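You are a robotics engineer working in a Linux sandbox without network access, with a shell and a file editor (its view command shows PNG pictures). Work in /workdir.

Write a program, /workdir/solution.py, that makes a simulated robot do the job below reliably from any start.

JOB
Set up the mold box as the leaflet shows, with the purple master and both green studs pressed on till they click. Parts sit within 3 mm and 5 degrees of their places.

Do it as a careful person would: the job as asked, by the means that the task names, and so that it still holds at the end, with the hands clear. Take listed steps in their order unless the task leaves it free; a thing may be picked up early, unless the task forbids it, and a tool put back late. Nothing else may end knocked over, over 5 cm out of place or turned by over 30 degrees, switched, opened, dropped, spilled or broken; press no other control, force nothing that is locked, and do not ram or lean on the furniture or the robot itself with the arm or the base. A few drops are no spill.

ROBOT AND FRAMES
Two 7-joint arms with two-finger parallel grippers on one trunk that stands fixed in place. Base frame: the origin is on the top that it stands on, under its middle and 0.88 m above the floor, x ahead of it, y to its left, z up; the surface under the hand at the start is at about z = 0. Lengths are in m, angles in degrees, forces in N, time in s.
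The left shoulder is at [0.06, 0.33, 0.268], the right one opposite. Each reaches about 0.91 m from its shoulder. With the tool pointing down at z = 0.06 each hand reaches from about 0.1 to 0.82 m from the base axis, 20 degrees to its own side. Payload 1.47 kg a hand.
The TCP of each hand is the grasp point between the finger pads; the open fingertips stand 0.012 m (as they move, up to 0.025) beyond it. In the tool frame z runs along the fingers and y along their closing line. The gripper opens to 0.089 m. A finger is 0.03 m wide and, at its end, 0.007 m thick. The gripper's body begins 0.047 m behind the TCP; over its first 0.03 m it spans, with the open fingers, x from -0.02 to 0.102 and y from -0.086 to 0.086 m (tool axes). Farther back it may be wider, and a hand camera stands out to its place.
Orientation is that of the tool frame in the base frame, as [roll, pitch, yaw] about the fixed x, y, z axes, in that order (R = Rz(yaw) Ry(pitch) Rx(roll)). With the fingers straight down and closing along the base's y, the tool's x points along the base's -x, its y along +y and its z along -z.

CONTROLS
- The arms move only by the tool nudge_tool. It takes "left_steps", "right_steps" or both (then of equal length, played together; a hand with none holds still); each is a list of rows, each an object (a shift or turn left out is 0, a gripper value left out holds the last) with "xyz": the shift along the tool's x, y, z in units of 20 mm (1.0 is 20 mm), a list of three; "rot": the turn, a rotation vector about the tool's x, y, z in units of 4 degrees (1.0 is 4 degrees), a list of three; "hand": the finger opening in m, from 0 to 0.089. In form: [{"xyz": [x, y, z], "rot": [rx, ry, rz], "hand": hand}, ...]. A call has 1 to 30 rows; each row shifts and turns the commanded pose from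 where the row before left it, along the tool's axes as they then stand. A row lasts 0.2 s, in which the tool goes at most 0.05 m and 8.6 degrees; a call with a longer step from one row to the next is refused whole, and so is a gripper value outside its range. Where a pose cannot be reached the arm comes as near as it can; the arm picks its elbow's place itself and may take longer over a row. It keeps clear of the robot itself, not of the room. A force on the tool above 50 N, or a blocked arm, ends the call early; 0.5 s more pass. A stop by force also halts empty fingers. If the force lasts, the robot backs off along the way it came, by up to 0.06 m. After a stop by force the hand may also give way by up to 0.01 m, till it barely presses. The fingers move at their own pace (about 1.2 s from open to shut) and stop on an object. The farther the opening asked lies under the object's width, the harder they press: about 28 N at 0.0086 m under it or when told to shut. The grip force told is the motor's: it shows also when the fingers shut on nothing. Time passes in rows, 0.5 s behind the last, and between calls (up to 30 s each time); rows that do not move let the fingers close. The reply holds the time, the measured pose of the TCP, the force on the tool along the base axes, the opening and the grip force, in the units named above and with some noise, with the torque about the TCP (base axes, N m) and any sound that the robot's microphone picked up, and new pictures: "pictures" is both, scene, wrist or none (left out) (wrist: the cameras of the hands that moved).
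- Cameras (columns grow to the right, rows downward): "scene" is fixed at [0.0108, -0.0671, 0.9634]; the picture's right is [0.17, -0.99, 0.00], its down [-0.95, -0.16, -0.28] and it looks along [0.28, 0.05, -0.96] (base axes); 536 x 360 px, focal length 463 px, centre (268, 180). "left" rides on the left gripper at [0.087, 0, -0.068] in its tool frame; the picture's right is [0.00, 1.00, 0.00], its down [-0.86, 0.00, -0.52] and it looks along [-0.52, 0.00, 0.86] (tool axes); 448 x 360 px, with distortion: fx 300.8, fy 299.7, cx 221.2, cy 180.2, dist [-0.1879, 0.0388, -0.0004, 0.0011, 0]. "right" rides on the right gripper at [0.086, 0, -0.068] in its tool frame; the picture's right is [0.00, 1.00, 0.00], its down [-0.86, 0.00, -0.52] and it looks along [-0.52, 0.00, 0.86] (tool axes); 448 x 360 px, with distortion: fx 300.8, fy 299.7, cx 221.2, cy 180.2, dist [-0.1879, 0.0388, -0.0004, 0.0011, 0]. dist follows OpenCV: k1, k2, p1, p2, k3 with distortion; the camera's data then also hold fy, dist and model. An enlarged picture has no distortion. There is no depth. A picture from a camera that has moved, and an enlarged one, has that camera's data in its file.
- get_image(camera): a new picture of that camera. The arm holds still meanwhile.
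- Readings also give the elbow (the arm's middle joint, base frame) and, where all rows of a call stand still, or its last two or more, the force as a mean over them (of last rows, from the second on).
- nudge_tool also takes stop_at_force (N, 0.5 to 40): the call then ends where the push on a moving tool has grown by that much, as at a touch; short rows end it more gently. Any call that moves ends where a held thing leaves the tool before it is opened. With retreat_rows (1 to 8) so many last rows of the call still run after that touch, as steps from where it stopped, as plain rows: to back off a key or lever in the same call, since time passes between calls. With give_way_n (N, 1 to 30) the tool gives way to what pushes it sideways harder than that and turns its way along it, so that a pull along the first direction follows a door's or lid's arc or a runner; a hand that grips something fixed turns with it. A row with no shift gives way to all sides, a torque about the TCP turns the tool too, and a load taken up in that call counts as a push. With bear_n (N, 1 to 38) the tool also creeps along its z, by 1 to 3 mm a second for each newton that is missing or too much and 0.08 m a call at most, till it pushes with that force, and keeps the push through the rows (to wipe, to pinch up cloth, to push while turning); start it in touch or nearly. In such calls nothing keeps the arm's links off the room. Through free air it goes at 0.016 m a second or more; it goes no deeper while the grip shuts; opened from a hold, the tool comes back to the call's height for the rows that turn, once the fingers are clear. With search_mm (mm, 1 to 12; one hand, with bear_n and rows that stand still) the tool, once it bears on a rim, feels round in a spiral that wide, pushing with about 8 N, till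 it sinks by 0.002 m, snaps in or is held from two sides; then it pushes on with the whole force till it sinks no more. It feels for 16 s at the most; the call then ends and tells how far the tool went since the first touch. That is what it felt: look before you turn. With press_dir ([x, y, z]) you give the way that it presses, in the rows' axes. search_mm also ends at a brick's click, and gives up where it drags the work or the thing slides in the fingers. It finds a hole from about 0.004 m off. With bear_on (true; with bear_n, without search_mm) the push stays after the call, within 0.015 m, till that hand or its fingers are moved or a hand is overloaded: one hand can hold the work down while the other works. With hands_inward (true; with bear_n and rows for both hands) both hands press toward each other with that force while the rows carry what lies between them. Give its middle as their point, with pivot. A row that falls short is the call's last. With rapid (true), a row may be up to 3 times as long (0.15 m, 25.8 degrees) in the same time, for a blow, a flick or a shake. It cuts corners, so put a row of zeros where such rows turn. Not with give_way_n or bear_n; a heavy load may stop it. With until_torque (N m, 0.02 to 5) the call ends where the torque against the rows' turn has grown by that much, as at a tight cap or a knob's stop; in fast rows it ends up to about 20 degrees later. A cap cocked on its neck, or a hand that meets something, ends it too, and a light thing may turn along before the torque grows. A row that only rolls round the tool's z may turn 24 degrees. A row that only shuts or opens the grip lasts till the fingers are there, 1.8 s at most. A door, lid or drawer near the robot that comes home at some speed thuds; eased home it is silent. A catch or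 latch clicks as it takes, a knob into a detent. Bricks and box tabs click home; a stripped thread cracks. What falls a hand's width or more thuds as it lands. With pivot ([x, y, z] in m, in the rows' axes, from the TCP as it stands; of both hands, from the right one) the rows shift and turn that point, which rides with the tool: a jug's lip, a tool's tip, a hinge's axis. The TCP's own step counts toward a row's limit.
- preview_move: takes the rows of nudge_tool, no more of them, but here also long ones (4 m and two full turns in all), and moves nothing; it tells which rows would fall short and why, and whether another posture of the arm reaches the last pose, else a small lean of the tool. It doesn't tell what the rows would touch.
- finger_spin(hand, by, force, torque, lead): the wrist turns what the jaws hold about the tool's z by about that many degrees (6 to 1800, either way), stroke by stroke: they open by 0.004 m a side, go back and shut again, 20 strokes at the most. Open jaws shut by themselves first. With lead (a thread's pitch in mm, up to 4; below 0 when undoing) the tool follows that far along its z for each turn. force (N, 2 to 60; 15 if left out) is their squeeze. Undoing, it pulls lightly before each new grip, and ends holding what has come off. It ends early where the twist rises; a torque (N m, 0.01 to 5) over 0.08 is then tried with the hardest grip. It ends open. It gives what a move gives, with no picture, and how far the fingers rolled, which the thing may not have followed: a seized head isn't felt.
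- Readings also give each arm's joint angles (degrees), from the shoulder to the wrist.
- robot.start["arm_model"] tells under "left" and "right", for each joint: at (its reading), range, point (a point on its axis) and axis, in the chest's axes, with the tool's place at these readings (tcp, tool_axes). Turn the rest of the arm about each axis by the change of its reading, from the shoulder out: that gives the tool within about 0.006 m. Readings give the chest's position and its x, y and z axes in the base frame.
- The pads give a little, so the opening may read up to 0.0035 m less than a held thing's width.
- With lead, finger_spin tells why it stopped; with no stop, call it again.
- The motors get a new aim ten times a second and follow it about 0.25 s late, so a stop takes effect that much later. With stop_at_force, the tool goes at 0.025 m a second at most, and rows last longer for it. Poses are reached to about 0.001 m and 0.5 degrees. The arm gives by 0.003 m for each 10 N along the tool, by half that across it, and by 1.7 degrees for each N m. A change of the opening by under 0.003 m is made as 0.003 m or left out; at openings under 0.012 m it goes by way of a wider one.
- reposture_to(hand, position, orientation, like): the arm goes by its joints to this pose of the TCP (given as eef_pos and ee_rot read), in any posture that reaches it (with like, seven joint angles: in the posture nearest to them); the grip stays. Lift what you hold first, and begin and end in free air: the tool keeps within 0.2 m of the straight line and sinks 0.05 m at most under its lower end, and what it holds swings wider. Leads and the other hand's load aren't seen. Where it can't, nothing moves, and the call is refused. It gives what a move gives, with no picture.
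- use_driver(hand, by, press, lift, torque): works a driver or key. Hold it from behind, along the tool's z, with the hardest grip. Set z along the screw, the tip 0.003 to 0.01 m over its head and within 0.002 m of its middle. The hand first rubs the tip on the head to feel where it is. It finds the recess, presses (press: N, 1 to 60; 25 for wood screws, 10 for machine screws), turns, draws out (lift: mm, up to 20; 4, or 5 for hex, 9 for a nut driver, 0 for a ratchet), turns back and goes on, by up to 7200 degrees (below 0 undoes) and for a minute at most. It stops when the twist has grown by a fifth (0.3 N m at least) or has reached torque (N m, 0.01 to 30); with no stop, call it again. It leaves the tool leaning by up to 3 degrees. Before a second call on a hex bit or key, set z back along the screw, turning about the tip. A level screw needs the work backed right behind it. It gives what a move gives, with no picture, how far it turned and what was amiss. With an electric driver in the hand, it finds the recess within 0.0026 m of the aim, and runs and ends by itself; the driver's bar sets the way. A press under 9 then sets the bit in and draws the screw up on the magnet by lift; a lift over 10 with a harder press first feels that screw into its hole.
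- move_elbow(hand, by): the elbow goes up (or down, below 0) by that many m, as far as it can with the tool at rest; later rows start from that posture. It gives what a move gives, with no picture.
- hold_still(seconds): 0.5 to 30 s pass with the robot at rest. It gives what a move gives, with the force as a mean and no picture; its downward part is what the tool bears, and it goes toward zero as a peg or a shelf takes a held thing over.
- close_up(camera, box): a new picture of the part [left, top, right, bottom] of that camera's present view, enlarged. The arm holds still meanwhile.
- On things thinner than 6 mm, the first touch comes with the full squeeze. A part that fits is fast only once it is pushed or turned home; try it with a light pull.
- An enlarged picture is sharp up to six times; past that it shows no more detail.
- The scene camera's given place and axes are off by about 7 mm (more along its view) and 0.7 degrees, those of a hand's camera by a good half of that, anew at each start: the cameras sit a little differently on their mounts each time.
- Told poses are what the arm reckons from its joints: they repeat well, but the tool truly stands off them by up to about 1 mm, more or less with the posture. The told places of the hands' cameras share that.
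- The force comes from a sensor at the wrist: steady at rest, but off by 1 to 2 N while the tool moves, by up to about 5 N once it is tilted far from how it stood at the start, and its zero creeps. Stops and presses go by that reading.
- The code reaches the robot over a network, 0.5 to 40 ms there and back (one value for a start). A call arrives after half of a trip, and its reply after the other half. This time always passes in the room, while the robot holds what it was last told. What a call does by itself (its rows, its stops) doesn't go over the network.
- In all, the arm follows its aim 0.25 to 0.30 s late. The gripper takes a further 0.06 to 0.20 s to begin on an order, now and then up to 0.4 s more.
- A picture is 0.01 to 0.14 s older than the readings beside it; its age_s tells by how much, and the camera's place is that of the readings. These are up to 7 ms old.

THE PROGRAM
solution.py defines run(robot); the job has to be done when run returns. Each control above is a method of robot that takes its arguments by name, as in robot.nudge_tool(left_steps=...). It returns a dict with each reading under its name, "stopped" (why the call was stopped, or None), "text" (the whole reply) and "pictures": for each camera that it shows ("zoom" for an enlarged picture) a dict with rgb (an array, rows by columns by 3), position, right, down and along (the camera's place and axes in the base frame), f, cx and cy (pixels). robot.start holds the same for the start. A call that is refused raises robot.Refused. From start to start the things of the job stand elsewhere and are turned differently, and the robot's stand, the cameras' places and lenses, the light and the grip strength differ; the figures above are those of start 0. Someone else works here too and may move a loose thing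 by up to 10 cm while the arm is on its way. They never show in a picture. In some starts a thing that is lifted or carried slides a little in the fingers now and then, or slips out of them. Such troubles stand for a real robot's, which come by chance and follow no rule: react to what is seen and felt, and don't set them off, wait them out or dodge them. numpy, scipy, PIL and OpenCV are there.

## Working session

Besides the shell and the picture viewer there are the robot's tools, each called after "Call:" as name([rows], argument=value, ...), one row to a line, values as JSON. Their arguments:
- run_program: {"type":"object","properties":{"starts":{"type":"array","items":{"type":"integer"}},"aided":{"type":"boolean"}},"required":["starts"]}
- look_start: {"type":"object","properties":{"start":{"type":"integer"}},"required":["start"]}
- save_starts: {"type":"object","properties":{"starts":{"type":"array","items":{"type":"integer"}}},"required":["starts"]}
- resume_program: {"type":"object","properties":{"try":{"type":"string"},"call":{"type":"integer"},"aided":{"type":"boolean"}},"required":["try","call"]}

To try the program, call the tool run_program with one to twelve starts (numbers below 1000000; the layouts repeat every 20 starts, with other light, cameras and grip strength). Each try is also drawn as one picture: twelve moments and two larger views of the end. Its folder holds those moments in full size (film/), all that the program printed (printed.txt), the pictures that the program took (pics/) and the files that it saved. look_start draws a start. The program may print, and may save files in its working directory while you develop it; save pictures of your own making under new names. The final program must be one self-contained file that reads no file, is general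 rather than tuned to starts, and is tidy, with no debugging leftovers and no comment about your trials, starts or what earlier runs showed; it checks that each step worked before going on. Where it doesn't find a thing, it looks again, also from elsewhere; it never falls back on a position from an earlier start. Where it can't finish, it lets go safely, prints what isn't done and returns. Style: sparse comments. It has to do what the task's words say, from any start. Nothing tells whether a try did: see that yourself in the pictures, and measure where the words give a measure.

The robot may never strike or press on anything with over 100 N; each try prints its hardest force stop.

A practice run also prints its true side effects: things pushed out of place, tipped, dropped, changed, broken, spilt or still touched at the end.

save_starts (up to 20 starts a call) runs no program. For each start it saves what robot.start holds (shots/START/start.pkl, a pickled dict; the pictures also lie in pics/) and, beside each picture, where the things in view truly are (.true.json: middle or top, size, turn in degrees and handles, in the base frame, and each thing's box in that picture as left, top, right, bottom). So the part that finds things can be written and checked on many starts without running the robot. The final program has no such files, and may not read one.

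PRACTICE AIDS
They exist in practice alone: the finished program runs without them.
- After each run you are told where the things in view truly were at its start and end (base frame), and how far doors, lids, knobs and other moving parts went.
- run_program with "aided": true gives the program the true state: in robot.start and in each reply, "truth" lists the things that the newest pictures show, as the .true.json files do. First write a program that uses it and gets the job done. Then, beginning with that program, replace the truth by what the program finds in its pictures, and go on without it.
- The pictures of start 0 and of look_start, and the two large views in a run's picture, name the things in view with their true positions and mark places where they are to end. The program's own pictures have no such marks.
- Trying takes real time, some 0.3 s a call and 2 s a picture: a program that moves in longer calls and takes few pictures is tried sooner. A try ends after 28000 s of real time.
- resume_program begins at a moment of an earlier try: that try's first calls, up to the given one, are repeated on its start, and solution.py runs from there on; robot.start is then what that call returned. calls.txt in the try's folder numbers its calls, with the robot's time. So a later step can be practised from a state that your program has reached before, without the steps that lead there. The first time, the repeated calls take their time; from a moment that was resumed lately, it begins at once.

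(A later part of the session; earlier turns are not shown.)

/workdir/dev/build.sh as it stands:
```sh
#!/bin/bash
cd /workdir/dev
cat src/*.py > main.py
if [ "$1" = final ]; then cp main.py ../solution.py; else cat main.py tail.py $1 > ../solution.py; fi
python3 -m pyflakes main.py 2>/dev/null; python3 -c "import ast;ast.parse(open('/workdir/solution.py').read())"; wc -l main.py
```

```bash
cd /workdir/dev; cat src/4_bench.py
```

```text
class Bench:
    """What is known of the work place, and the moves that look at it."""

    def __init__(self, robot):
        self.link = Link(robot)
        self.arms = left, right = Arm(self.link, 'left'), Arm(self.link, 'right')
        left.other, right.other = right, left
        self.arm = right
        self.board, self.base = None, None
        self.parts, self.cleats, self.views, self.doubts = [], [], [], []

    def resting(self):
        return [part for part in self.parts if all(part is not arm.held for arm in self.arms)]

    def loose(self, kind):
        return [part for part in self.resting() if part.kind == kind and part.seat is None]

    def room(self):
        return STAND + ([block(pose(), (0.47, 1), (-2, 2), (0.42, 2))] if self.board is None else room_solids(self.board))

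    def airspace(self):
        return self.room() + [block(pose(), (-2, 2), (-2, 2), (-1, CLUTTER_TOP))]

    def things(self, without=None):
        solids = [part.solid() for part in self.resting() if part is not without] + self.cleats
        if self.base is not None:
            solids.append(block(self.base, (-BASE_HALF, BASE_HALF), (-BASE_HALF, BASE_HALF), (-BASE_HEIGHT, 0)))
            solids += [solid(self.base @ pose((x, y, 0)), (0.004, 0.004, PIN_HEIGHT), 0.004) for x, y in ((0, 0), *STUD_PINS)]
        return solids

    def obstacles(self, without=None):
        board = [] if self.board is None else [solid(self.board, (*BOARD_HALF, BOARD_TOP))]
        return self.room() + self.things(without) + board + [block(pose(), (-2, 2), (-2, 2), (-1, 0))]

    def lift(self, arm):
        """Raises a hand, with what it holds, above everything on the board."""
        spheres = arm.tool_spheres()
        lowest = np.min(carry(arm.aim, spheres[:, :3])[:, 2] - spheres[:, 3])
        if lowest < CLUTTER_TOP + 0.004:
            arm.rise(arm.aim[2, 3] + CLUTTER_TOP + 0.012 - lowest, 0.012)

    def park(self, arm):
        if np.abs(arm.joints - arm.REST).max() > 0.3:
            self.lift(arm)
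            arm.travel(arm.REST, self.airspace())

    def reach(self, options, arms=None):
        """Takes the fittest arm to the start of the best of some (path, bonus) and tells which that is."""
        paths, bonus = [path for path, _ in options], np.array([extra for _, extra in options])
        choices = []
        for arm in (arms or self.arms) if options else ():
            postures, merit = arm.postures(paths, self.obstacles(), arm.other.joints if arm.other.held else arm.REST)
            own_side = np.clip(paths[0][0][1, 3] / 0.1, -1, 1) * (1 if arm.side == 'left' else -1)
            merit = merit + bonus + 0.15 * own_side + 0.1 * (arm is self.arm)
            choices += [(merit[i], i, arm, postures[i]) for i in np.flatnonzero(np.isfinite(merit))]
        problem, failed = Unreachable('out of reach'), []
        for _, i, arm, q in sorted(choices, key=lambda choice: -choice[0]):
            T = paths[i][0]
            if len(failed) > 7 or sum(other is arm and np.abs(T - F)[:, 2:].max() < 0.03 for other, F in failed) > 1:
                continue
            if self.board is not None and not arm.other.held:
                self.park(arm.other)
            self.lift(arm)
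            self.arm = arm
            try:
                arm.travel(q, self.airspace(), T)
                arm.preview(paths[i][1:])
                return i
            except Unreachable as error:
                problem = error
                failed.append((arm, T))
        raise problem

    def overview(self, point, slant=0, headings=(180, 0, 90, -90), arms=None, distance=0.35):
        """A wide picture of a point, along a line that leans by about `slant` toward one of the headings."""
        offset = CAMERA + turn('y', -SIGHT_ANGLE) @ (0, 0, distance)
        self.reach([([tool_at(point, heading, SIGHT_ANGLE - slant - more, offset)], -0.1 * i - more / 30)
                    for i, heading in enumerate(headings) for more in (0, 10)], arms)
        return self.arm.look()

    def in_front(self, point):
        x, y = point[:2] - self.board[:2, 3]
        return x < 0.125 and -0.44 < y < 0.5

    def on_seated(self, kind, view, outline):
        """Whether an outline is that of parts which are in their places."""
        hulls = [cv2.convexHull(view.pixels(carry(part.T, 1.2 * OUTLINES[kind])).astype(np.float32))
                 for part in self.parts if part.kind == kind and part.seat is not None]
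        return np.mean([any(cv2.pointPolygonTest(hull, point, True) > -6 for hull in hulls) for point in outline[::4].tolist()]) > 0.7

    def note_parts(self, view):
        """Adds the loose parts that a wide picture shows and forgets those that are gone from their places."""
        for kind, half in HALF.items():
            found = []
            for place, area, outline in view.blobs(kind, BOARD_TOP + half[2]):
                if not self.in_front(place) or self.on_seated(kind, view, outline):
                    continue
                if kind in WALLS:
                    found.append(fit_wall(kind, view, outline, place) if area > 4e-4 else None)
                elif 0.3 < area / (4 * half[0] * half[2]) < 3:
                    found.append(pose(place))
            found = [T for T in found if T is not None]
            for part in [part for part in self.parts if part.kind == kind]:
                gaps = [np.linalg.norm(T[:2, 3] - part.p[:2]) for T in found]
                if gaps and min(gaps) < 0.02:
                    found.pop(int(np.argmin(gaps)))
                elif part in self.loose(kind) and view.lacks(part, self.things(part)):
                    self.parts.remove(part)
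            self.parts += [Part(kind, T) for T in found]

    def note_base(self, view, near=None):
        """Updates the base from a picture and gives the dots found, if any."""
        prior = self.base if near is None else near
        z = BOARD_TOP + BASE_HEIGHT if prior is None else prior[2, 3]
        windows = [(np.r_[view.eye[:2], z], 0.28)]
        if prior is not None:
            windows.insert(0, (prior[:3, 3], 0.085))
        for centre, half in windows:
            dots = [dot for dot in find_dots(view, centre, half) if dot[1][0] < self.board[0, 3] + 0.135]
            guess, matched = match_dots(dots, prior)
            if matched:
                self.place_base(fit_base([(view, matched)], guess)[0])
                return matched
        return None

    def place_base(self, T):
        for part in self.parts:
            if part.seat is not None:
                part.T = T @ part.seat
        self.base = T

    def scan(self, x, y, *how):
        view = self.overview(carry(self.board, (x, y, BOARD_TOP)), *how)
        if self.base is None or self.cleats:
            self.note_base(view)
        if self.arm.calibrated:
            self.note_parts(view)
        return view

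    def search(self, found, near):
        """Looks over the table, place by place, until `found` holds."""
        spots = [(0, 0), (0, 0.24), (0, -0.24), (0, 0.22, 22, (-90, -70, -110)), (0, -0.22, 22, (90, 70, 110)),
                 (-0.1, 0.12), (-0.1, -0.12), (0.04, 0.11, 20), (0.04, -0.11, 20), (-0.05, 0.34), (-0.05, -0.34),
                 (0, 0.3, 15, (90, 45, 135, 0)), (0, -0.3, 15, (-90, -45, -135, 0))]
        spots.sort(key=lambda spot: np.linalg.norm(carry(self.board, (*spot[:2], 0))[:2] - near[:2]))
        for spot in spots:
            if found():
                break
            with contextlib.suppress(Unreachable):
                self.scan(*spot)
        return bool(found())

    def trusted(self, part):
        return part.seat is not None or all(np.linalg.norm(part.p[:2] - place[:2]) > 0.025 for place in self.doubts)

    def all_known(self):
        return all(sum(part.kind == kind for part in self.parts if self.trusted(part)) >= count for kind, count in COUNT.items())

    def find_board(self):
        self.views = []
        for x, y in ((0.27, -0.06), (0.22, -0.15), (0.3, -0.12)):
            self.views.append(self.overview((x, y, 0), arms=self.arms[1:], distance=0.46))
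            self.board = fit_board(self.views)
            if self.board is not None:
                break
        else:
            raise GiveUp('the board was not found')
        self.note_base(self.views[-1])
        self.views += [self.scan(0, -0.24), self.scan(0, 0.24)]
        self.board = fit_board(self.views, self.board)

    def find_parts(self):
        self.board = fit_board(self.views, self.board)
        for view in self.views[-2:]:
            self.note_parts(view)
        for side in (-1, 1):
            self.scan(0, 0.22 * side, 22, [heading * side for heading in (-90, -70, -110)])
        self.search(self.all_known, self.board[:3, 3])
        self.cleats = [solid(at_height(part.T, 0.01), (0.031, 0.0095, 0.01)) for part in self.parts
                       if part.kind in WALLS and part.upright]

    def need_base(self):
        if not self.search(lambda: self.base is not None, self.arm.pose[:3, 3]):
            raise GiveUp('the base was not found')

    def measure_base(self):
        """Measures the base from where the hand stands and tells whether it is still about where it was."""
        before, view = self.base, self.arm.look()
        if not self.note_base(view):
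            self.base = None
            self.need_base()
            return False
        return np.linalg.norm(self.base[:3, 3] - before[:3, 3]) < 0.012 and np.abs(self.base - before).max() < 0.15

    def calibrate(self, arm):
        """Finds how the camera truly sits on the hand, from the base's dots seen from all sides."""
        self.need_base()
        sightings = []
        for side, z, aside in ((180, 0.125, -0.035), (90, 0.125, 0.035), (0, 0.125, -0.035), (-90, 0.125, 0.035),
                               (0, 0.23, 0), (180, 0.23, 0)):
            before = self.base
            try:
                self.reach([([tool_at((*before[:2, 3], z), side + d, 0, (0, aside, 0))], -abs(d) / 60)
                            for d in (0, -20, 20, -40, 40)], [arm])
            except Unreachable:
                continue
            view = arm.look()
            matched = self.note_base(view)
            if matched:
                sightings.append((view, matched))
        if len(sightings) < 4:
            self.base = None
            raise Setback('too few views of the base')
        base, mount, misfit = fit_base(sightings, at_height(self.base, BOARD_TOP + BASE_HEIGHT), arm.mount)
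        if misfit > 0.002:
            raise Setback('the base moved while it was measured')
        arm.mount, arm.calibrated = mount, True
        self.place_base(base)

    def outline(self, part):
        """An enlarged picture of a part from where the hand stands, the part's tangent planes and its rough place."""
        view = self.arm.look(part.p, 0.018 + max(HALF[part.kind]))
        for other in self.parts:
            if other.kind == part.kind and other is not part:
                view.blank_out(other)
        blobs = [blob for blob in view.blobs(part.kind, part.p[2]) if blob[1] > HALF[part.kind][1] * HALF[part.kind][2]]
        place, _, outline = min(blobs, key=lambda blob: np.linalg.norm(blob[0] - part.p), default=(None, None, None))
        if place is not None and np.linalg.norm(place - part.p) < 0.012 + 0.5 * HALF[part.kind][0]:
            planes = view.tangents(outline, place, self.things(part))
            if len(planes) > 14:
                return view, planes, place
        self.parts.remove(part)
        self.note_parts(self.arm.look())
        raise Setback(f'the {NAMES[part.kind]} is not where it was')

    def inspect(self, part):
        """Measures the full pose of a part from two sides."""
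        planes, views, wall = [], [], part.kind in WALLS
        radius, near = HALF[part.kind][0], max(0.085, 0.128 - part.p[2]) + 0.03 * wall
        rim = part.p + np.array([(radius * math.cos(a), radius * math.sin(a), 0) for a in np.arange(0, 6, 0.78)])
        ways = [(h, 0, near, 0) for h in range(0, 360, 15)]
        ways += [(h, *way) for h in range(0, 360, 30) for way in ((-20, near, -0.5), (-35, near + 0.03, -1), (0, near + 0.08, -1))]
        for _ in range(2):
            options = []
            for heading, tilt, back, bonus in ways:
                T = tool_at(part.p, heading, tilt, (0, 0, back))
                eye = carry(T, CAMERA)
                if not views or angle_between(eye - part.p, views[0].eye - part.p) > 27:
                    options.append(([T], bonus + 2 * np.mean(sight_gap(eye, rim, self.things(part)) > 0.002)))
            self.reach(options, [self.arm] if views else None)
            view, seen, place = self.outline(part)
            part.T = pose(place, part.T[:3, :3])
            planes.append(seen)
            views.append(view)
        planes, flip = np.vstack(planes), turn('x', 180)
        if wall:
            starts = [turn('xz', (roll, azimuth(part.T[:3, 0]) + d)) for roll in (0, -45, 45, 90) for d in (0, -25, 25)]
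        else:
            starts = [np.eye(3), flip] + [turn('yz', (90, a)) for a in range(0, 360, 45)]
        part.T, misfit = fit_free(part.kind, planes, part.p, starts)
        # Where both ends show nearly the same outline, the hole or the slots tell them apart.
        if (tilt_of(part.T) > 40 if wall else abs(tilt_of(part.T) - 90) > 50) and sum(view.shows_inverted(part) for view in views) > 0:
            part.T, misfit = fit_free(part.kind, planes, part.p, [part.T[:3, :3] @ flip])
        if misfit > 1.5:
            self.parts.remove(part)
            self.doubts.append(part.p)
            raise Setback(f'that was no {NAMES[part.kind]}')
        part.T = settled(part)

    def refine(self, part):
        """Measures a part from where the hand stands and tells whether it rests as it did."""
        _, planes, _ = self.outline(part)
        start = part.T
        turning = 5 if tilt_of(start) > 45 or part.kind in WALLS else 1e-3
        part.T, misfit = fit_outline(part.kind, planes, lambda x: pose(start[:3, 3] + (x[0], x[1], 0), turn('z', x[2]) @ start[:3, :3]),
                                     (0.01, 0.01, turning))
        return misfit < 1.2 and np.linalg.norm(part.p - start[:3, 3]) < 0.015

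    def face_wall(self, part):
        """Takes a camera to the side of a standing wall, where both of its ends show alike."""
        along = azimuth(part.T[:3, 0])
        self.reach([([tool_at((*part.p[:2], 0.165), along + side + d, tilt)], -abs(d) / 40 - abs(tilt) / 30)
                    for side in (90, -90) for d in (0, -25, 25) for tilt in (0, -15, 12)])
```

```bash
cd /workdir/dev; cat src/5_job.py; cat tail.py
```

```text
class Job(Bench):
    """Handles the parts."""

    def grasps(self, part, ways):
        """The best clear grasp for each direction, as (merit, tool pose, width, opening).

        A way is (heading, tilt, where along the tool's x the part is to sit, bonus)."""
        corners, bottom, best = carry(part.T, OUTLINES[part.kind]), part.bottom, {}
        tops = [(s, s[0][2, 3] + np.abs(s[0][2, :3]) @ s[1]) for s in self.obstacles(part)]
        tips = [0.002 if part.kind in WALLS and not part.upright else TIP_HEIGHT[part.kind]]
        if part.kind == 'stud' and len(ways) > 100:
            tips += [0.0055, BOARD_TOP + 0.0012]
        for (heading, tilt, offset, bonus), tip in itertools.product(ways, tips):
            width = np.ptp(corners @ turn('z', heading)[:, 1])
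            T = tool_at(part.p, heading, tilt, (offset, 0, tip_reach(width)))
            corner = min(carry(T, (x, 0, tip_reach(width)))[2] for x in (-0.015, 0.015))
            if part.kind in WALLS and not part.upright:
                higher = bottom + tip - corner
            else:
                higher = bottom + max(tip - part.p[2], 0.002 - corner)
            if part.kind == 'stud':
                bonus -= 250 * max(0, higher + 0.004) if higher < 0.0035 else np.inf
            T, near = moved(T, (0, 0, higher)), [s for s, top in tops if top > corner + higher - 0.001]
            for spare in (0.018, 0.011, 0.006):
                gap = sphere_gap(near, np.vstack([BODY_SPHERES, finger_spheres(min(0.089, width + spare))]), T)
                if gap > 0.003 or (spare < 0.01 and gap > 0.0005):
                    merit = bonus - abs(tilt) / 15 + min(gap, 0.008) / 0.02 + 20 * spare
                    if merit > best.get((heading, tilt), [-np.inf])[0]:
                        best[heading, tilt] = merit, T, width, min(0.089, width + spare)
                    break
        return list(best.values())

    def pick(self, part, ways):
        name, wall, grasps = NAMES[part.kind], part.kind in WALLS, self.grasps(part, ways)
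        hover = max(0.125, part.bottom + (0.15 if wall else 0.07))
        _, T, width, opening = grasps[self.reach([([at_height(T, hover), T], merit) for merit, T, _, _ in grasps])]
        arm, before = self.arm, part.T
        arm.grip(opening)
        if not self.refine(part):
            raise Setback(f'the {name} does not rest as it did')
        if wall:
            # Seen end on, a wall shows its place along its length less well than it did from the side.
            slip = (part.p - before[:3, 3]) @ part.T[:3, 0]
            if abs(slip) > 0.005:
                raise Setback(f'the {name} has moved')
            part.T = moved(part.T, -slip * part.T[:3, 0])
        T = part.T @ np.linalg.inv(before) @ T
        arm.go(at_height(T, hover - 0.01))
        if arm.slide(T, 0.005, stop=5) and arm.pose[2, 3] > T[2, 3] + 0.002:
            raise Setback(f'the fingers met something at the {name}')
        arm.grip(0)
        if not 2 * min(HALF[part.kind]) - 0.003 < arm.opening < width + 0.0035:
            arm.grip(opening)
            raise Setback(f'the fingers missed the {name}')
        arm.held, arm.in_hand = part, between_pads(part.kind, np.linalg.inv(arm.pose) @ part.T, arm.opening)
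        self.lift(arm)

    def let_go(self, spare):
        arm = self.arm
        arm.held.T = arm.pose @ arm.in_hand
        arm.held = None
        arm.grip(min(0.089, arm.opening + spare))

    def above(self, T):
        """The tool pose straight over T from which the hand and its load clear everything on the board."""
        spheres = self.arm.tool_spheres()
        lowest = np.min(carry(T, spheres[:, :3])[:, 2] - spheres[:, 3])
        return moved(T, (0, 0, max(0.02, CLUTTER_TOP + 0.012 - lowest)))

    def set_down(self, places, tilts, spare=0.016):
        """Puts the held part down at the best of some (point, heading, bonus), with the tool tilted."""
        arm, options = self.arm, []
        part = arm.held
        for (point, heading, bonus), (tilt, extra) in itertools.product(places, tilts):
            T = tool_at(point, heading, tilt, arm.in_hand[:3, 3])
            T = moved(T, (0, 0, point[2] - Part(part.kind, T @ arm.in_hand).bottom))
            options.append(([self.above(T), T], bonus + extra))
        T = options[self.reach(options, [arm])][0][1]
        if not arm.slide(moved(T, (0, 0, 0.012)), 0.005, stop=5) and not arm.slide(moved(T, (0, 0, -0.015)), 0.001, stop=2.5):
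            raise Setback(f'nothing bore the {NAMES[part.kind]}')
        self.let_go(spare)
        part.T = settled(part)
        self.lift(arm)

    def free_spots(self, part, count=4):
        """The clearest places on the board, each with its merit; a wall is to lie across the board."""
        grid = np.array([(x, y, BOARD_TOP) for x in np.arange(-0.06, 0.041, 0.02) for y in np.arange(-0.16, 0.161, 0.01)])
        length = np.outer(np.linspace(-1, 1, 5), (0.045 * (part.kind in WALLS), 0, 0))
        gap = distance(self.things(part) + self.room(), carry(self.board, grid[:, None] + length) + (0, 0, 0.01)).min(1)
        gap = np.minimum(gap, BOARD_HALF[0] - np.abs(grid[:, 0]) - length.max() / 2)
        spots = carry(self.board, grid)
        merit = np.minimum(gap, 0.055) / 0.02 - 2 * np.linalg.norm(spots - part.p, axis=1)
        best = []
        for i in np.argsort(-merit):
            if len(best) < count and all(np.linalg.norm(spots[i] - spot) > 0.03 for spot, _ in best):
                best.append((spots[i], merit[i]))
        return best

    def put_aside(self):
        """Puts the held part on a clear place: a wall level, the master or a stud with its top toward the robot."""
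        arm = self.arm
        spots = self.free_spots(arm.held)
        if arm.held.kind in WALLS:
            x, _, z = arm.in_hand[:3, 0]
            self.set_down([(spot, heading, merit) for spot, merit in spots for heading in (0, 180)],
                          [(math.degrees(math.atan(z / x)), 0)], 0.016 if arm.opening < 0.012 else 0.07 - arm.opening)
        else:
            heading = 180 + azimuth(arm.in_hand[:3, 2])
            self.set_down([(spot, heading + d, merit - abs(d) / 200) for spot, merit in spots
                           for d in (0, -45, 45, -90, 90, 180)], [(0, 0)])

    def relocate(self, part):
        """Moves a part to a clear place, by any grasp that there is room for."""
        if part.kind in WALLS:
            along = azimuth(part.T[:3, 0])
            ways = [(along + d, tilt, offset, -10 * abs(offset))
                    for d in (0, 180) for tilt in (0, -12, 12) for offset in (0, -0.025, 0.025, -0.05, 0.05)]
        else:
            toward = azimuth(part.T[:3, 2])
            ways = [(toward + d, tilt, offset, 0.4 * (d % 180 == 0) + 0.4 * (d % 90 == 0) - 40 * abs(offset))
                    for d in range(0, 360, 15) for tilt in (0, -16, 16, -30, 30) for offset in (0, -0.005, 0.005, -0.01, 0.01)]
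        self.pick(part, ways)
        self.put_aside()

    def turn_up(self, part):
        """Turns a stud or the master toward upright."""
        tilt, toward = tilt_of(part.T), azimuth(part.T[:3, 2])
        self.pick(part, [(toward + d, 0, -0.005, 0) for d in (range(0, 360, 15) if tilt > 170 else [0])])
        if part.kind == 'stud' and abs(tilt - 90) < 20:
            # The seated master is the one support that leaves room for a nearly level hand.
            top = self.base[:3, 3] + (0, 0, 2 * HALF['master'][2])
            self.set_down([(top + turn('z', h) @ (0.003, 0, 0), h, 0) for h in range(0, 360, 20)], [(75, 0), (68, -0.5)])
            part.T = pose(top + (0, 0, HALF['stud'][2]))
        else:
            self.set_down([(spot, h, merit) for spot, merit in self.free_spots(part) for h in range(0, 360, 45)],
                          [(65, 0), (56, -0.3)])

    def hand_over(self, part):
        """Stands a flat wall up: one hand lifts it by its long edges and the other takes it by its faces."""
        along = azimuth(part.T[:3, 0])
        self.pick(part, [(along + flip, 0, -0.043, 0) for flip in (0, 180)])
        giver, taker = self.arm, self.arm.other
        holding = np.linalg.inv(giver.in_hand)
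        away = -np.sign(holding[0, 3])
        grasp = tool_at((0.008 * away, 0, 0.005), 90 - 90 * away, -12, (0, 0, tip_reach(0.006)))
        meetings = [pose((x, 0, 0.22), turn('xz', (roll, yaw)))
                    for x in (0.25, 0.31) for roll in (-35, 35, -55, 55) for yaw in range(0, 360, 30)]
        postures, merit = giver.postures([[T @ holding] for T in meetings], self.airspace(), taker.REST)
        paths = [[T @ grasp @ pose((0, 0, -0.06)), T @ grasp] for T in meetings]
        fit = np.flatnonzero(np.isfinite(merit))
        merit[fit] += [taker.postures([paths[i]], self.airspace(), postures[i])[1][0] for i in fit]
        best = merit.argmax()
        if not np.isfinite(merit[best]):
            raise Setback('there is no room for the hands to meet')
        giver.travel(postures[best], self.airspace(), meetings[best] @ holding)
        self.reach([(paths[best], 0)], [taker])
        taker.grip(0.028)
        taker.go(giver.pose @ giver.in_hand @ grasp, 0.005, stop=5)
        taker.grip(0)
        if abs(taker.opening - 2 * HALF[part.kind][1]) > 0.003:
            taker.grip(0.028)
            taker.slide(paths[best][0])
            raise Setback('the hands did not meet')
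        giver.held, taker.held, taker.in_hand = None, part, np.linalg.inv(grasp)
        giver.grip(0.075)
        giver.slide(giver.aim @ pose((0, 0, -0.06)))
        self.put_aside()

    def hover_over_base(self, targets, bonus=lambda choice: 0):
        """Takes the hand over the best of the paths `targets()`, measures the base from there and gives that path."""
        for _ in range(4):
            self.need_base()
            paths = targets()
            hovers = [self.above(path[0]) if self.arm.held else at_height(path[0], 0.125) for path in paths]
            choice = self.reach([([hover, *path], bonus(i)) for i, (hover, path) in enumerate(zip(hovers, paths))],
                                [self.arm] if self.arm.held else None)
            if self.measure_base():
                path = targets()[choice]
                self.arm.go(at_height(path[0], self.arm.aim[2, 3] - 0.004))
                return path
        raise Setback('the base does not stay in its place')

    def centre_base(self):
        """Draws an overhanging base onto the board, so that it cannot tip under a push."""
        self.need_base()
        local = carry(np.linalg.inv(self.board), self.base[:3, 3])[:2]
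        need = np.clip(local, 0.049 - BOARD_HALF, BOARD_HALF - 0.049) - local
        if np.linalg.norm(need) < 0.009:
            return
        shift = self.board[:3, :2] @ need
        goal = solid(moved(self.base, shift), (BASE_HALF, BASE_HALF, BASE_HEIGHT))
        for part in self.loose('master') + self.loose('stud'):
            if sphere_gap([goal], part.spheres(part.T)) < 0.015:
                self.inspect(part)
                with contextlib.suppress(Unreachable):
                    self.relocate(part)
        if self.arm.held:
            raise Setback('there is no room to put things aside')
        crowned = any(part.seat is not None for part in self.parts)
        width, tip = (0.038, 0.014) if crowned else (0.008, 0.002)

        def paths():
            grasps = [tool_at(self.base[:3, 3] + (0, 0, tip + tip_reach(width)), azimuth(shift) + d)
                      for d in (90, -90, 60, -60, 120, -120)]
            return [[T, moved(T, shift)] for T in grasps]

        start, end = self.hover_over_base(paths, lambda choice: 0.3 * (choice < 2))
        arm = self.arm
        arm.grip(width + 0.012)
        arm.go(start, 0.005, stop=5)
        arm.grip(0)
        if abs(arm.opening - width) < 0.003:
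            arm.slide(end, 0.003, stop=15)
            self.place_base(moved(self.base, arm.pose[:3, 3] - start[:3, 3]))
        arm.grip(width + 0.012)
        arm.rise(0.125)
        if not self.measure_base() or np.linalg.norm(self.base[:2, 3] - end[:2, 3]) > 0.01:
            raise Setback('the base did not come along')

    def nearest_loose(self, kind):
        def sure():
            return [part for part in self.loose(kind) if self.trusted(part)]

        if not self.search(sure, self.arm.pose[:3, 3]) and not self.loose(kind):
            raise GiveUp(f'no loose {NAMES[kind]} was found')
        return min(sure() or self.loose(kind), key=lambda part: np.linalg.norm(part.p - self.base[:3, 3]))

    def take(self, kind, ways):
        """Takes a loose part in one of the `ways(part)`, after standing it up or moving it clear if need be."""
        for _ in range(7):
            part = self.nearest_loose(kind)
            standing_wall = kind in WALLS and part.upright
            if standing_wall:
                self.face_wall(part)
            if not (standing_wall and self.refine(part)):
                self.inspect(part)
            try:
                if part.upright:
                    return self.pick(part, ways(part))
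                if kind in WALLS and abs(part.T[2, 1]) > 0.99:
                    self.hand_over(part)
                    continue
                if kind not in WALLS and tilt_of(part.T) > 45:
                    self.turn_up(part)
                    continue
            except Unreachable:
                if any(arm.held for arm in self.arms):
                    raise
            self.relocate(part)
        raise Setback(f'the {NAMES[kind]} could not be stood up')

    def fit_on_pin(self, kind, seat):
        def outward():
            return azimuth(self.base[:3, :3] @ seat[:3, 3])

        def ways(_):
            if kind == 'master':
                return [(h, 0, 0, 0) for h in range(0, 360, 15)]
            return [(h, 0, offset, -abs(wrap(h - outward() - flip)) / 300)
                    for h in range(0, 360, 15) for offset, flip in ((-0.003, 0), (0.003, 180))]

        def paths():
            # A stud is held toward the master, so that the fingers pass beside it.
            headings = range(0, 360, 30) if kind == 'master' else [outward() + 180 * (arm.in_hand[0, 3] > 0)]
            return [[tool_at((self.base @ seat)[:3, 3], heading, 0, arm.in_hand[:3, 3])] for heading in headings]

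        self.take(kind, ways)
        arm, part = self.arm, self.arm.held
        T, = self.hover_over_base(paths)
        borne = arm.slide(moved(T, (0, 0, PIN_HEIGHT + 0.005)), 0.005, stop=5)
        borne = borne or arm.slide(moved(T, (0, 0, -0.004)), 0.0015, stop=5)
        for _ in range(2):
            if borne and 0.0035 < arm.pose[2, 3] - T[2, 3] < 0.018:
                arm.feel_for_hole()
        if not borne or arm.pose[2, 3] > T[2, 3] + 0.0035:
            raise Setback(f'the {NAMES[kind]} did not go onto its pin')
        self.let_go(0.009)
        self.press_home(part)
        part.T, part.seat = self.base @ seat, seat

    def press_home(self, part):
        """Presses on the top of a part on its pin with shut fingers, until it has clicked."""
        arm = self.arm
        needed = 1 + sum(other.seat is not None for other in self.parts if other.kind not in WALLS)
        if self.link.clicks < needed:
            top = (*part.p[:2], self.base[2, 3] + 2 * HALF[part.kind][2])
            T = tool_at(top, azimuth(arm.aim[:3, 0]), 0, (np.sign(arm.in_hand[0, 3]) * 0.004, 0, tip_reach(0)))
            arm.go(moved(T, (0, 0, 0.014)), 0.01)
            arm.grip(0)
            if not arm.slide(moved(T, (0, 0, -0.004)), 0.002, stop=4) or arm.pose[2, 3] > T[2, 3] + 0.005:
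                raise Setback(f'the {NAMES[part.kind]} is not on its pin')
        for force, preload in ((20, 0), (38, 0), (38, 0.004), (38, 0.007)):
            if self.link.clicks < needed:
                if preload:
                    arm.slide(moved(arm.aim, (0, 0, -preload)), 0.002)
                arm.slide(moved(arm.aim, (0, 0, -0.03)), 0.001, stop=force)
        self.lift(arm)
        if self.link.clicks < needed:
            raise Setback(f'the {NAMES[part.kind]} did not click')

    def lower_wall(self, T, depth, aside):
        """Lowers the held wall to about the tool pose T, feeling sideways where it sticks."""
        arm = self.arm
        # A touch beside its place gives the height to reach, however deep the wall hangs in the fingers.
        arm.go(at_height(moved(T, aside), arm.aim[2, 3]))
        if not (arm.slide(moved(T, aside + (0, 0, depth + 0.012)), 0.005, stop=4)
                or arm.slide(moved(T, aside + (0, 0, depth - 0.005)), 0.003, stop=3)) or arm.pose[2, 3] > T[2, 3] + depth + 0.02:
            return False
        T = at_height(T, arm.pose[2, 3] - depth)
        for step in RINGS:
            goal = moved(T, (*step, 0))
            arm.rise(arm.pose[2, 3] + 0.003)
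            arm.slide(at_height(goal, arm.aim[2, 3]))
            borne = arm.slide(moved(goal, (0, 0, -0.005)), 0.002, stop=7)
            if arm.pose[2, 3] < T[2, 3] + 0.003:
                return borne
        return False

    def fit_wall(self, kind, seat):
        self.take(kind, lambda part: [(azimuth(part.T[:3, 0]) + flip, tilt, 0, 0) for flip in (0, 180) for tilt in (0, -18, 18)])
        arm, part = self.arm, self.arm.held
        aside = 0.25 * seat[:3, 3] * (1, 1, 0) + (0.01 * seat[:3, 0] if kind == 'orange' else 0)
        for _ in range(2):
            T, = self.hover_over_base(lambda: [[self.base @ seat @ level(0, 0, 0, flip) @ np.linalg.inv(arm.in_hand)] for flip in (0, 180)])
            if self.lower_wall(T, GROOVE_DEPTH if kind == 'blue' else 2 * HALF[kind][2], self.base[:3, :3] @ aside):
                break
        else:
            raise Setback(f'the {NAMES[kind]} did not go into its groove')
        self.let_go(0.01)
        part.T, part.seat = self.base @ seat, seat
        self.check_wall(part)

    def check_wall(self, part):
        """Measures a wall in its groove against the base; one that is amiss counts as loose again."""
        self.face_wall(part)
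        if not self.measure_base():
            self.face_wall(part)
            self.measure_base()
        seat, part.seat = part.seat, None
        standing = self.refine(part)
        miss = np.linalg.inv(self.base @ seat) @ part.T
        if not standing or np.abs(miss[:2, 3]).max() > 0.0025 or abs(azimuth(miss[:3, 0])) > 3:
            raise Setback(f'the {NAMES[part.kind]} does not sit right')
        part.T, part.seat = self.base @ seat, seat

    def fill(self, kind, seat):
        if not any(part.seat is seat for part in self.parts):
            self.centre_base()
            (self.fit_wall if kind in WALLS else self.fit_on_pin)(kind, seat)

    def empty_fingers(self, arm, part):
        """After a slip: lets out, low over a clear place, what may have lodged between the fingers."""
        arm.grip(0)
        if arm.opening > 0.0008:
            poses = [tool_at(spot + (0, 0, 0.004), heading, 0, (0, 0, tip_reach(0.02)))
                     for spot, _ in self.free_spots(part) for heading in range(0, 360, 90)]
            arm.slide(poses[self.reach([([at_height(T, 0.15), T], 0) for T in poses], [arm])], 0.005, stop=4)
            arm.grip(0.025)
        arm.grip(0.05)

    def recover(self, setback):
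        where = self.arm.pose[:3, 3]
        if isinstance(setback, Slipped):
            self.parts.remove(setback.part)
            self.empty_fingers(setback.arm, setback.part)
        self.lift(self.arm)
        for arm in self.arms:
            if arm.held:
                self.arm = arm
                self.put_aside()
        if self.cleats:
            self.search(self.all_known, where)

    def attempt(self, step, *arguments):
        setback = None
        for _ in range(8):
            try:
                if setback:
                    self.recover(setback)
                return step(*arguments)
            except Setback as trouble:
                print('Setback:', trouble)
                setback = trouble
        raise GiveUp('too many setbacks')

    def work(self):
        self.attempt(self.find_board)
        for arm in self.arms:
            self.attempt(self.calibrate, arm)
        self.attempt(self.find_parts)
        for kind, seat in PLAN:
            self.attempt(self.fill, kind, seat)

    def withdraw(self):
        for arm in self.arms:
            if arm.held:
                self.arm = arm
                with contextlib.suppress(Setback):
                    self.put_aside()
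            with contextlib.suppress(Setback):
                self.park(arm)

    def missing(self):
        return [NAMES[kind] for kind, seat in PLAN if not any(part.seat is seat for part in self.parts)]


def run(robot):
    job = Job(robot)
    try:
        job.work()
        print('The mold box is set up.')
    except GiveUp as reason:
        print(f"Not done, as {reason}. Not in place: {', '.join(job.missing())}.")
    finally:
        job.withdraw()


# ======== development tail ========
import pickle, time, traceback, sys
_print = print
LOG, MOVES = open('log.txt', 'w'), open('moves.txt', 'w')
def print(*a, **k):
    _print(*a, file=LOG, flush=True)
    if str(a[0]).startswith(('Not done', 'The mold', 'END', 'Traceback', 'SHOW')): _print(*a)
np.set_printoptions(precision=4, suppress=True, linewidth=200)
DEV = dict(views=[], truth={}, calls=0, t0=time.process_time(), job=None, tag='')
TN = {'master': 'paperweight master', 'stud': 'locating stud', 'blue': 'blue wall', 'orange': 'orange wall', 'base': 'grooved base'}
def _near(kind, p):
    c = [t for t in DEV['truth'].get('now', []) if t['name'] == TN[kind]]
    if not c: return 'no truth'
    t = min(c, key=lambda t: np.linalg.norm(np.array(t['centre'])[:2] - p[:2]))
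    e = (p - t['centre']) * 1000
    if kind == 'base': e[2] -= 5
    return 'err %s true %s yaw %d tilt %d' % (e.round(1), t['centre'], t['yaw'], t['tilt'])
_call = Link.call
def call(self, name, **kw):
    DEV['calls'] += 1
    try:
        r = _call(self, name, **kw)
    except Setback as e:
        h = kw.get('hand', 'right')
        print('      #%d REFUSED' % DEV['calls'], str(e)[:200], {k: np.round(v, 3).tolist() if isinstance(v, list) and k != h + '_steps' and 'steps' not in k else v for k, v in kw.items() if 'steps' not in k}, 'from', self.readings[h + '_joint angles'], self.readings[h + '_eef_pos'])
        raise
    if 'truth' in r and r.get('pictures'): DEV['truth']['now'] = r['truth']
    ex = [l[:170] for l in r['text'].split('\n') if l and not l.startswith(('left', 'right', 'chest', 'clock', 'truth', 'picture', 'scene', 'zoom', 'head pan', 'stops so far'))]
    ex = [l for l in ex if 'changed by as much' not in l]
    if ex and name not in ('get_image', 'close_up') and 'every row' not in ex[0]: print('      #%d' % DEV['calls'], name, ex)
    h = kw.get('hand') or ('left' if 'left_steps' in kw else 'right')
    if 'left_eef_pos' in r: _print(DEV['calls'], name, h, r[h + '_eef_pos'], r[h + '_ee_rot'], r[h + '_joint angles'], r[h + '_force'], r[h + '_grip_width'], np.round(kw['like']).tolist() if 'like' in kw else (len(kw.get(h + '_steps', [])), kw.get('stop_at_force')), r['stopped'] and r['stopped'][:60], file=MOVES, flush=True)
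    if r.get('pictures'): DEV['pic'] = list(r['pictures'].values())[0]
    return r
Link.call = call
_vinit = View.__init__
def vinit(self, picture, arm):
    _vinit(self, picture, arm)
    p = dict(picture); p['png'] = cv2.imencode('.png', p.pop('rgb'))[1].tobytes()
    j = DEV['job']
    DEV['views'].append(dict(pic=p, call=DEV['calls'], side=arm.side, tool=arm.pose, opening=arm.opening, mount=arm.mount, gains=arm.gains, truth=DEV['truth'].get('now'),
        held=arm.held.kind if arm.held else None, in_hand=arm.in_hand, tag=[f.name for f in traceback.extract_stack()[-7:-2]], base=j.base, board=j.board, parts=[(q.kind, q.T, q.seat) for q in j.parts]))
View.__init__ = vinit
def _wrap(cls, name, after=None, before=None):
    f = getattr(cls, name)
    def g(self, *a, **k):
        if before: before(self, *a, **k)
        r = f(self, *a, **k)
        if after: after(self, r, *a, **k)
        return r
    g.__name__ = name
    setattr(cls, name, g)
def _pp(part): return '%s %s tilt %.0f az %.0f | %s' % (part.kind, part.p, tilt_of(part.T), azimuth(part.T[:3, 0 if part.kind in WALLS else 2]), _near(part.kind, part.p))
_fo = fit_outline
def fit_outline(*a):
    r = _fo(*a); DEV['misfit'] = r[1]; DEV['n'] = len(a[1]); return r
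_fr = fit_free
def fit_free(*a):
    r = _fr(*a); DEV['misfit'] = r[1]; return r
_fb = fit_base
def fit_base(*a):
    r = _fb(*a); DEV['bfit'] = (r[2], [len(m) for _, m in a[0]]); return r
_wrap(Bench, 'find_parts', lambda s, r: print('survey board', s.board[:2, 3], round(azimuth(s.board[:3, 0]), 1), 'base', None if s.base is None else s.base[:3, 3], [(p.kind, _near(p.kind, p.p)[4:22]) for p in s.parts]))
_wrap(Bench, 'calibrate', lambda s, r, arm: print('calibrated', arm.side, (arm.mount[:3, 3] * 1000).round(1), Rotation.from_matrix(arm.mount[:3, :3]).as_rotvec(degrees=True).round(2), '%.2f' % (DEV['bfit'][0] * 1000), DEV['bfit'][1], _near('base', s.base[:3, 3])))
_wrap(Bench, 'measure_base', lambda s, r: print('  base', s.base[:3, 3], round(azimuth(s.base[:3, 0]), 1), '%.2f' % (DEV['bfit'][0] * 1000), DEV['bfit'][1], _near('base', s.base[:3, 3])))
def _held(s, r):
    a = s.arm
    if a.held:
        c = [t for t in DEV['truth'].get('now', []) if t['name'] == TN[a.held.kind]]
        E = a.pose @ a.in_hand
        if c:
            t = min(c, key=lambda t: np.linalg.norm(np.array(t['centre']) - E[:3, 3]))
            print('  HELD', a.held.kind, 'true-exp(tool)', (a.pose[:3, :3].T @ (t['centre'] - E[:3, 3]) * 1000).round(1), 'tilt', t['tilt'], 'exp %.0f' % tilt_of(E), 'w', a.opening, 'gf', a.reading('gripper_force'))
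        else: print('  HELD', a.held.kind, 'not in view', a.opening)
_wrap(Bench, 'measure_base', _held)
_hs = View.hole_shade
def hs(self, part):
    r = _hs(self, part); print('    shade %.2f' % r); return r
View.hole_shade = hs
_wrap(Bench, 'inspect', lambda s, r, p: print('  inspect %.2f' % DEV['misfit'], s.arm.side, _pp(p)))
_wrap(Bench, 'refine', lambda s, r, p: print('  refine %.2f n%d' % (DEV['misfit'], DEV['n']), _pp(p)))
_wrap(Job, 'pick', lambda s, r, p, *a, **k: print('  picked #%d' % DEV['calls'], s.arm.side, 'head %.0f' % azimuth(s.arm.pose[:3, 0]), 'w', s.arm.opening, 'in_hand', s.arm.in_hand[:3, 3], 'q', np.degrees(s.arm.joints).round()))
_wrap(Job, 'let_go', None, lambda s, *a, **k: print('  let go #%d' % DEV['calls'], s.arm.pose[:3, 3], 'part', (s.arm.pose @ s.arm.in_hand)[:3, 3], 'head %.0f' % azimuth(s.arm.pose[:3, 0]), 'q', np.degrees(s.arm.joints).round()))
_wrap(Job, 'check_wall', lambda s, r, p: print('  seated', _pp(p)))
_wrap(Job, 'attempt', None, lambda s, step, *a: print('STEP #%d' % DEV['calls'], step.__name__, [x for x in a if isinstance(x, str)], 't=%.0f cpu=%.0f' % (s.link.readings['clock'], time.process_time() - DEV['t0'])))
def _sl(s, r, T, step=0.03, stop=None):
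    if r: print('      #%d touch' % DEV['calls'], stop, 'at', ((s.pose[:3, 3] - T[:3, 3]) * 1000).round(1))
_wrap(Arm, 'slide', _sl)
_jinit = Bench.__init__
def jinit(self, robot):
    DEV['job'] = self; _jinit(self, robot)
Bench.__init__ = jinit
_run = run
def run(robot):
    try:
        _run(robot)
    except Exception:
        print(traceback.format_exc()[-900:].join(['Traceback ', '']))
    print('END calls', DEV['calls'], 'views', len(DEV['views']), 'cpu %.0f' % (time.process_time() - DEV['t0']))
    pickle.dump(DEV['views'], open('views.pkl', 'wb'))
```

```bash
cd /workdir/dev; ./build.sh; ls /workdir; ls /workdir/tries 2>/dev/null | tail -5
```

```text
1518 main.py
dev
pics
runs
shots
solution.py
start0
v
```

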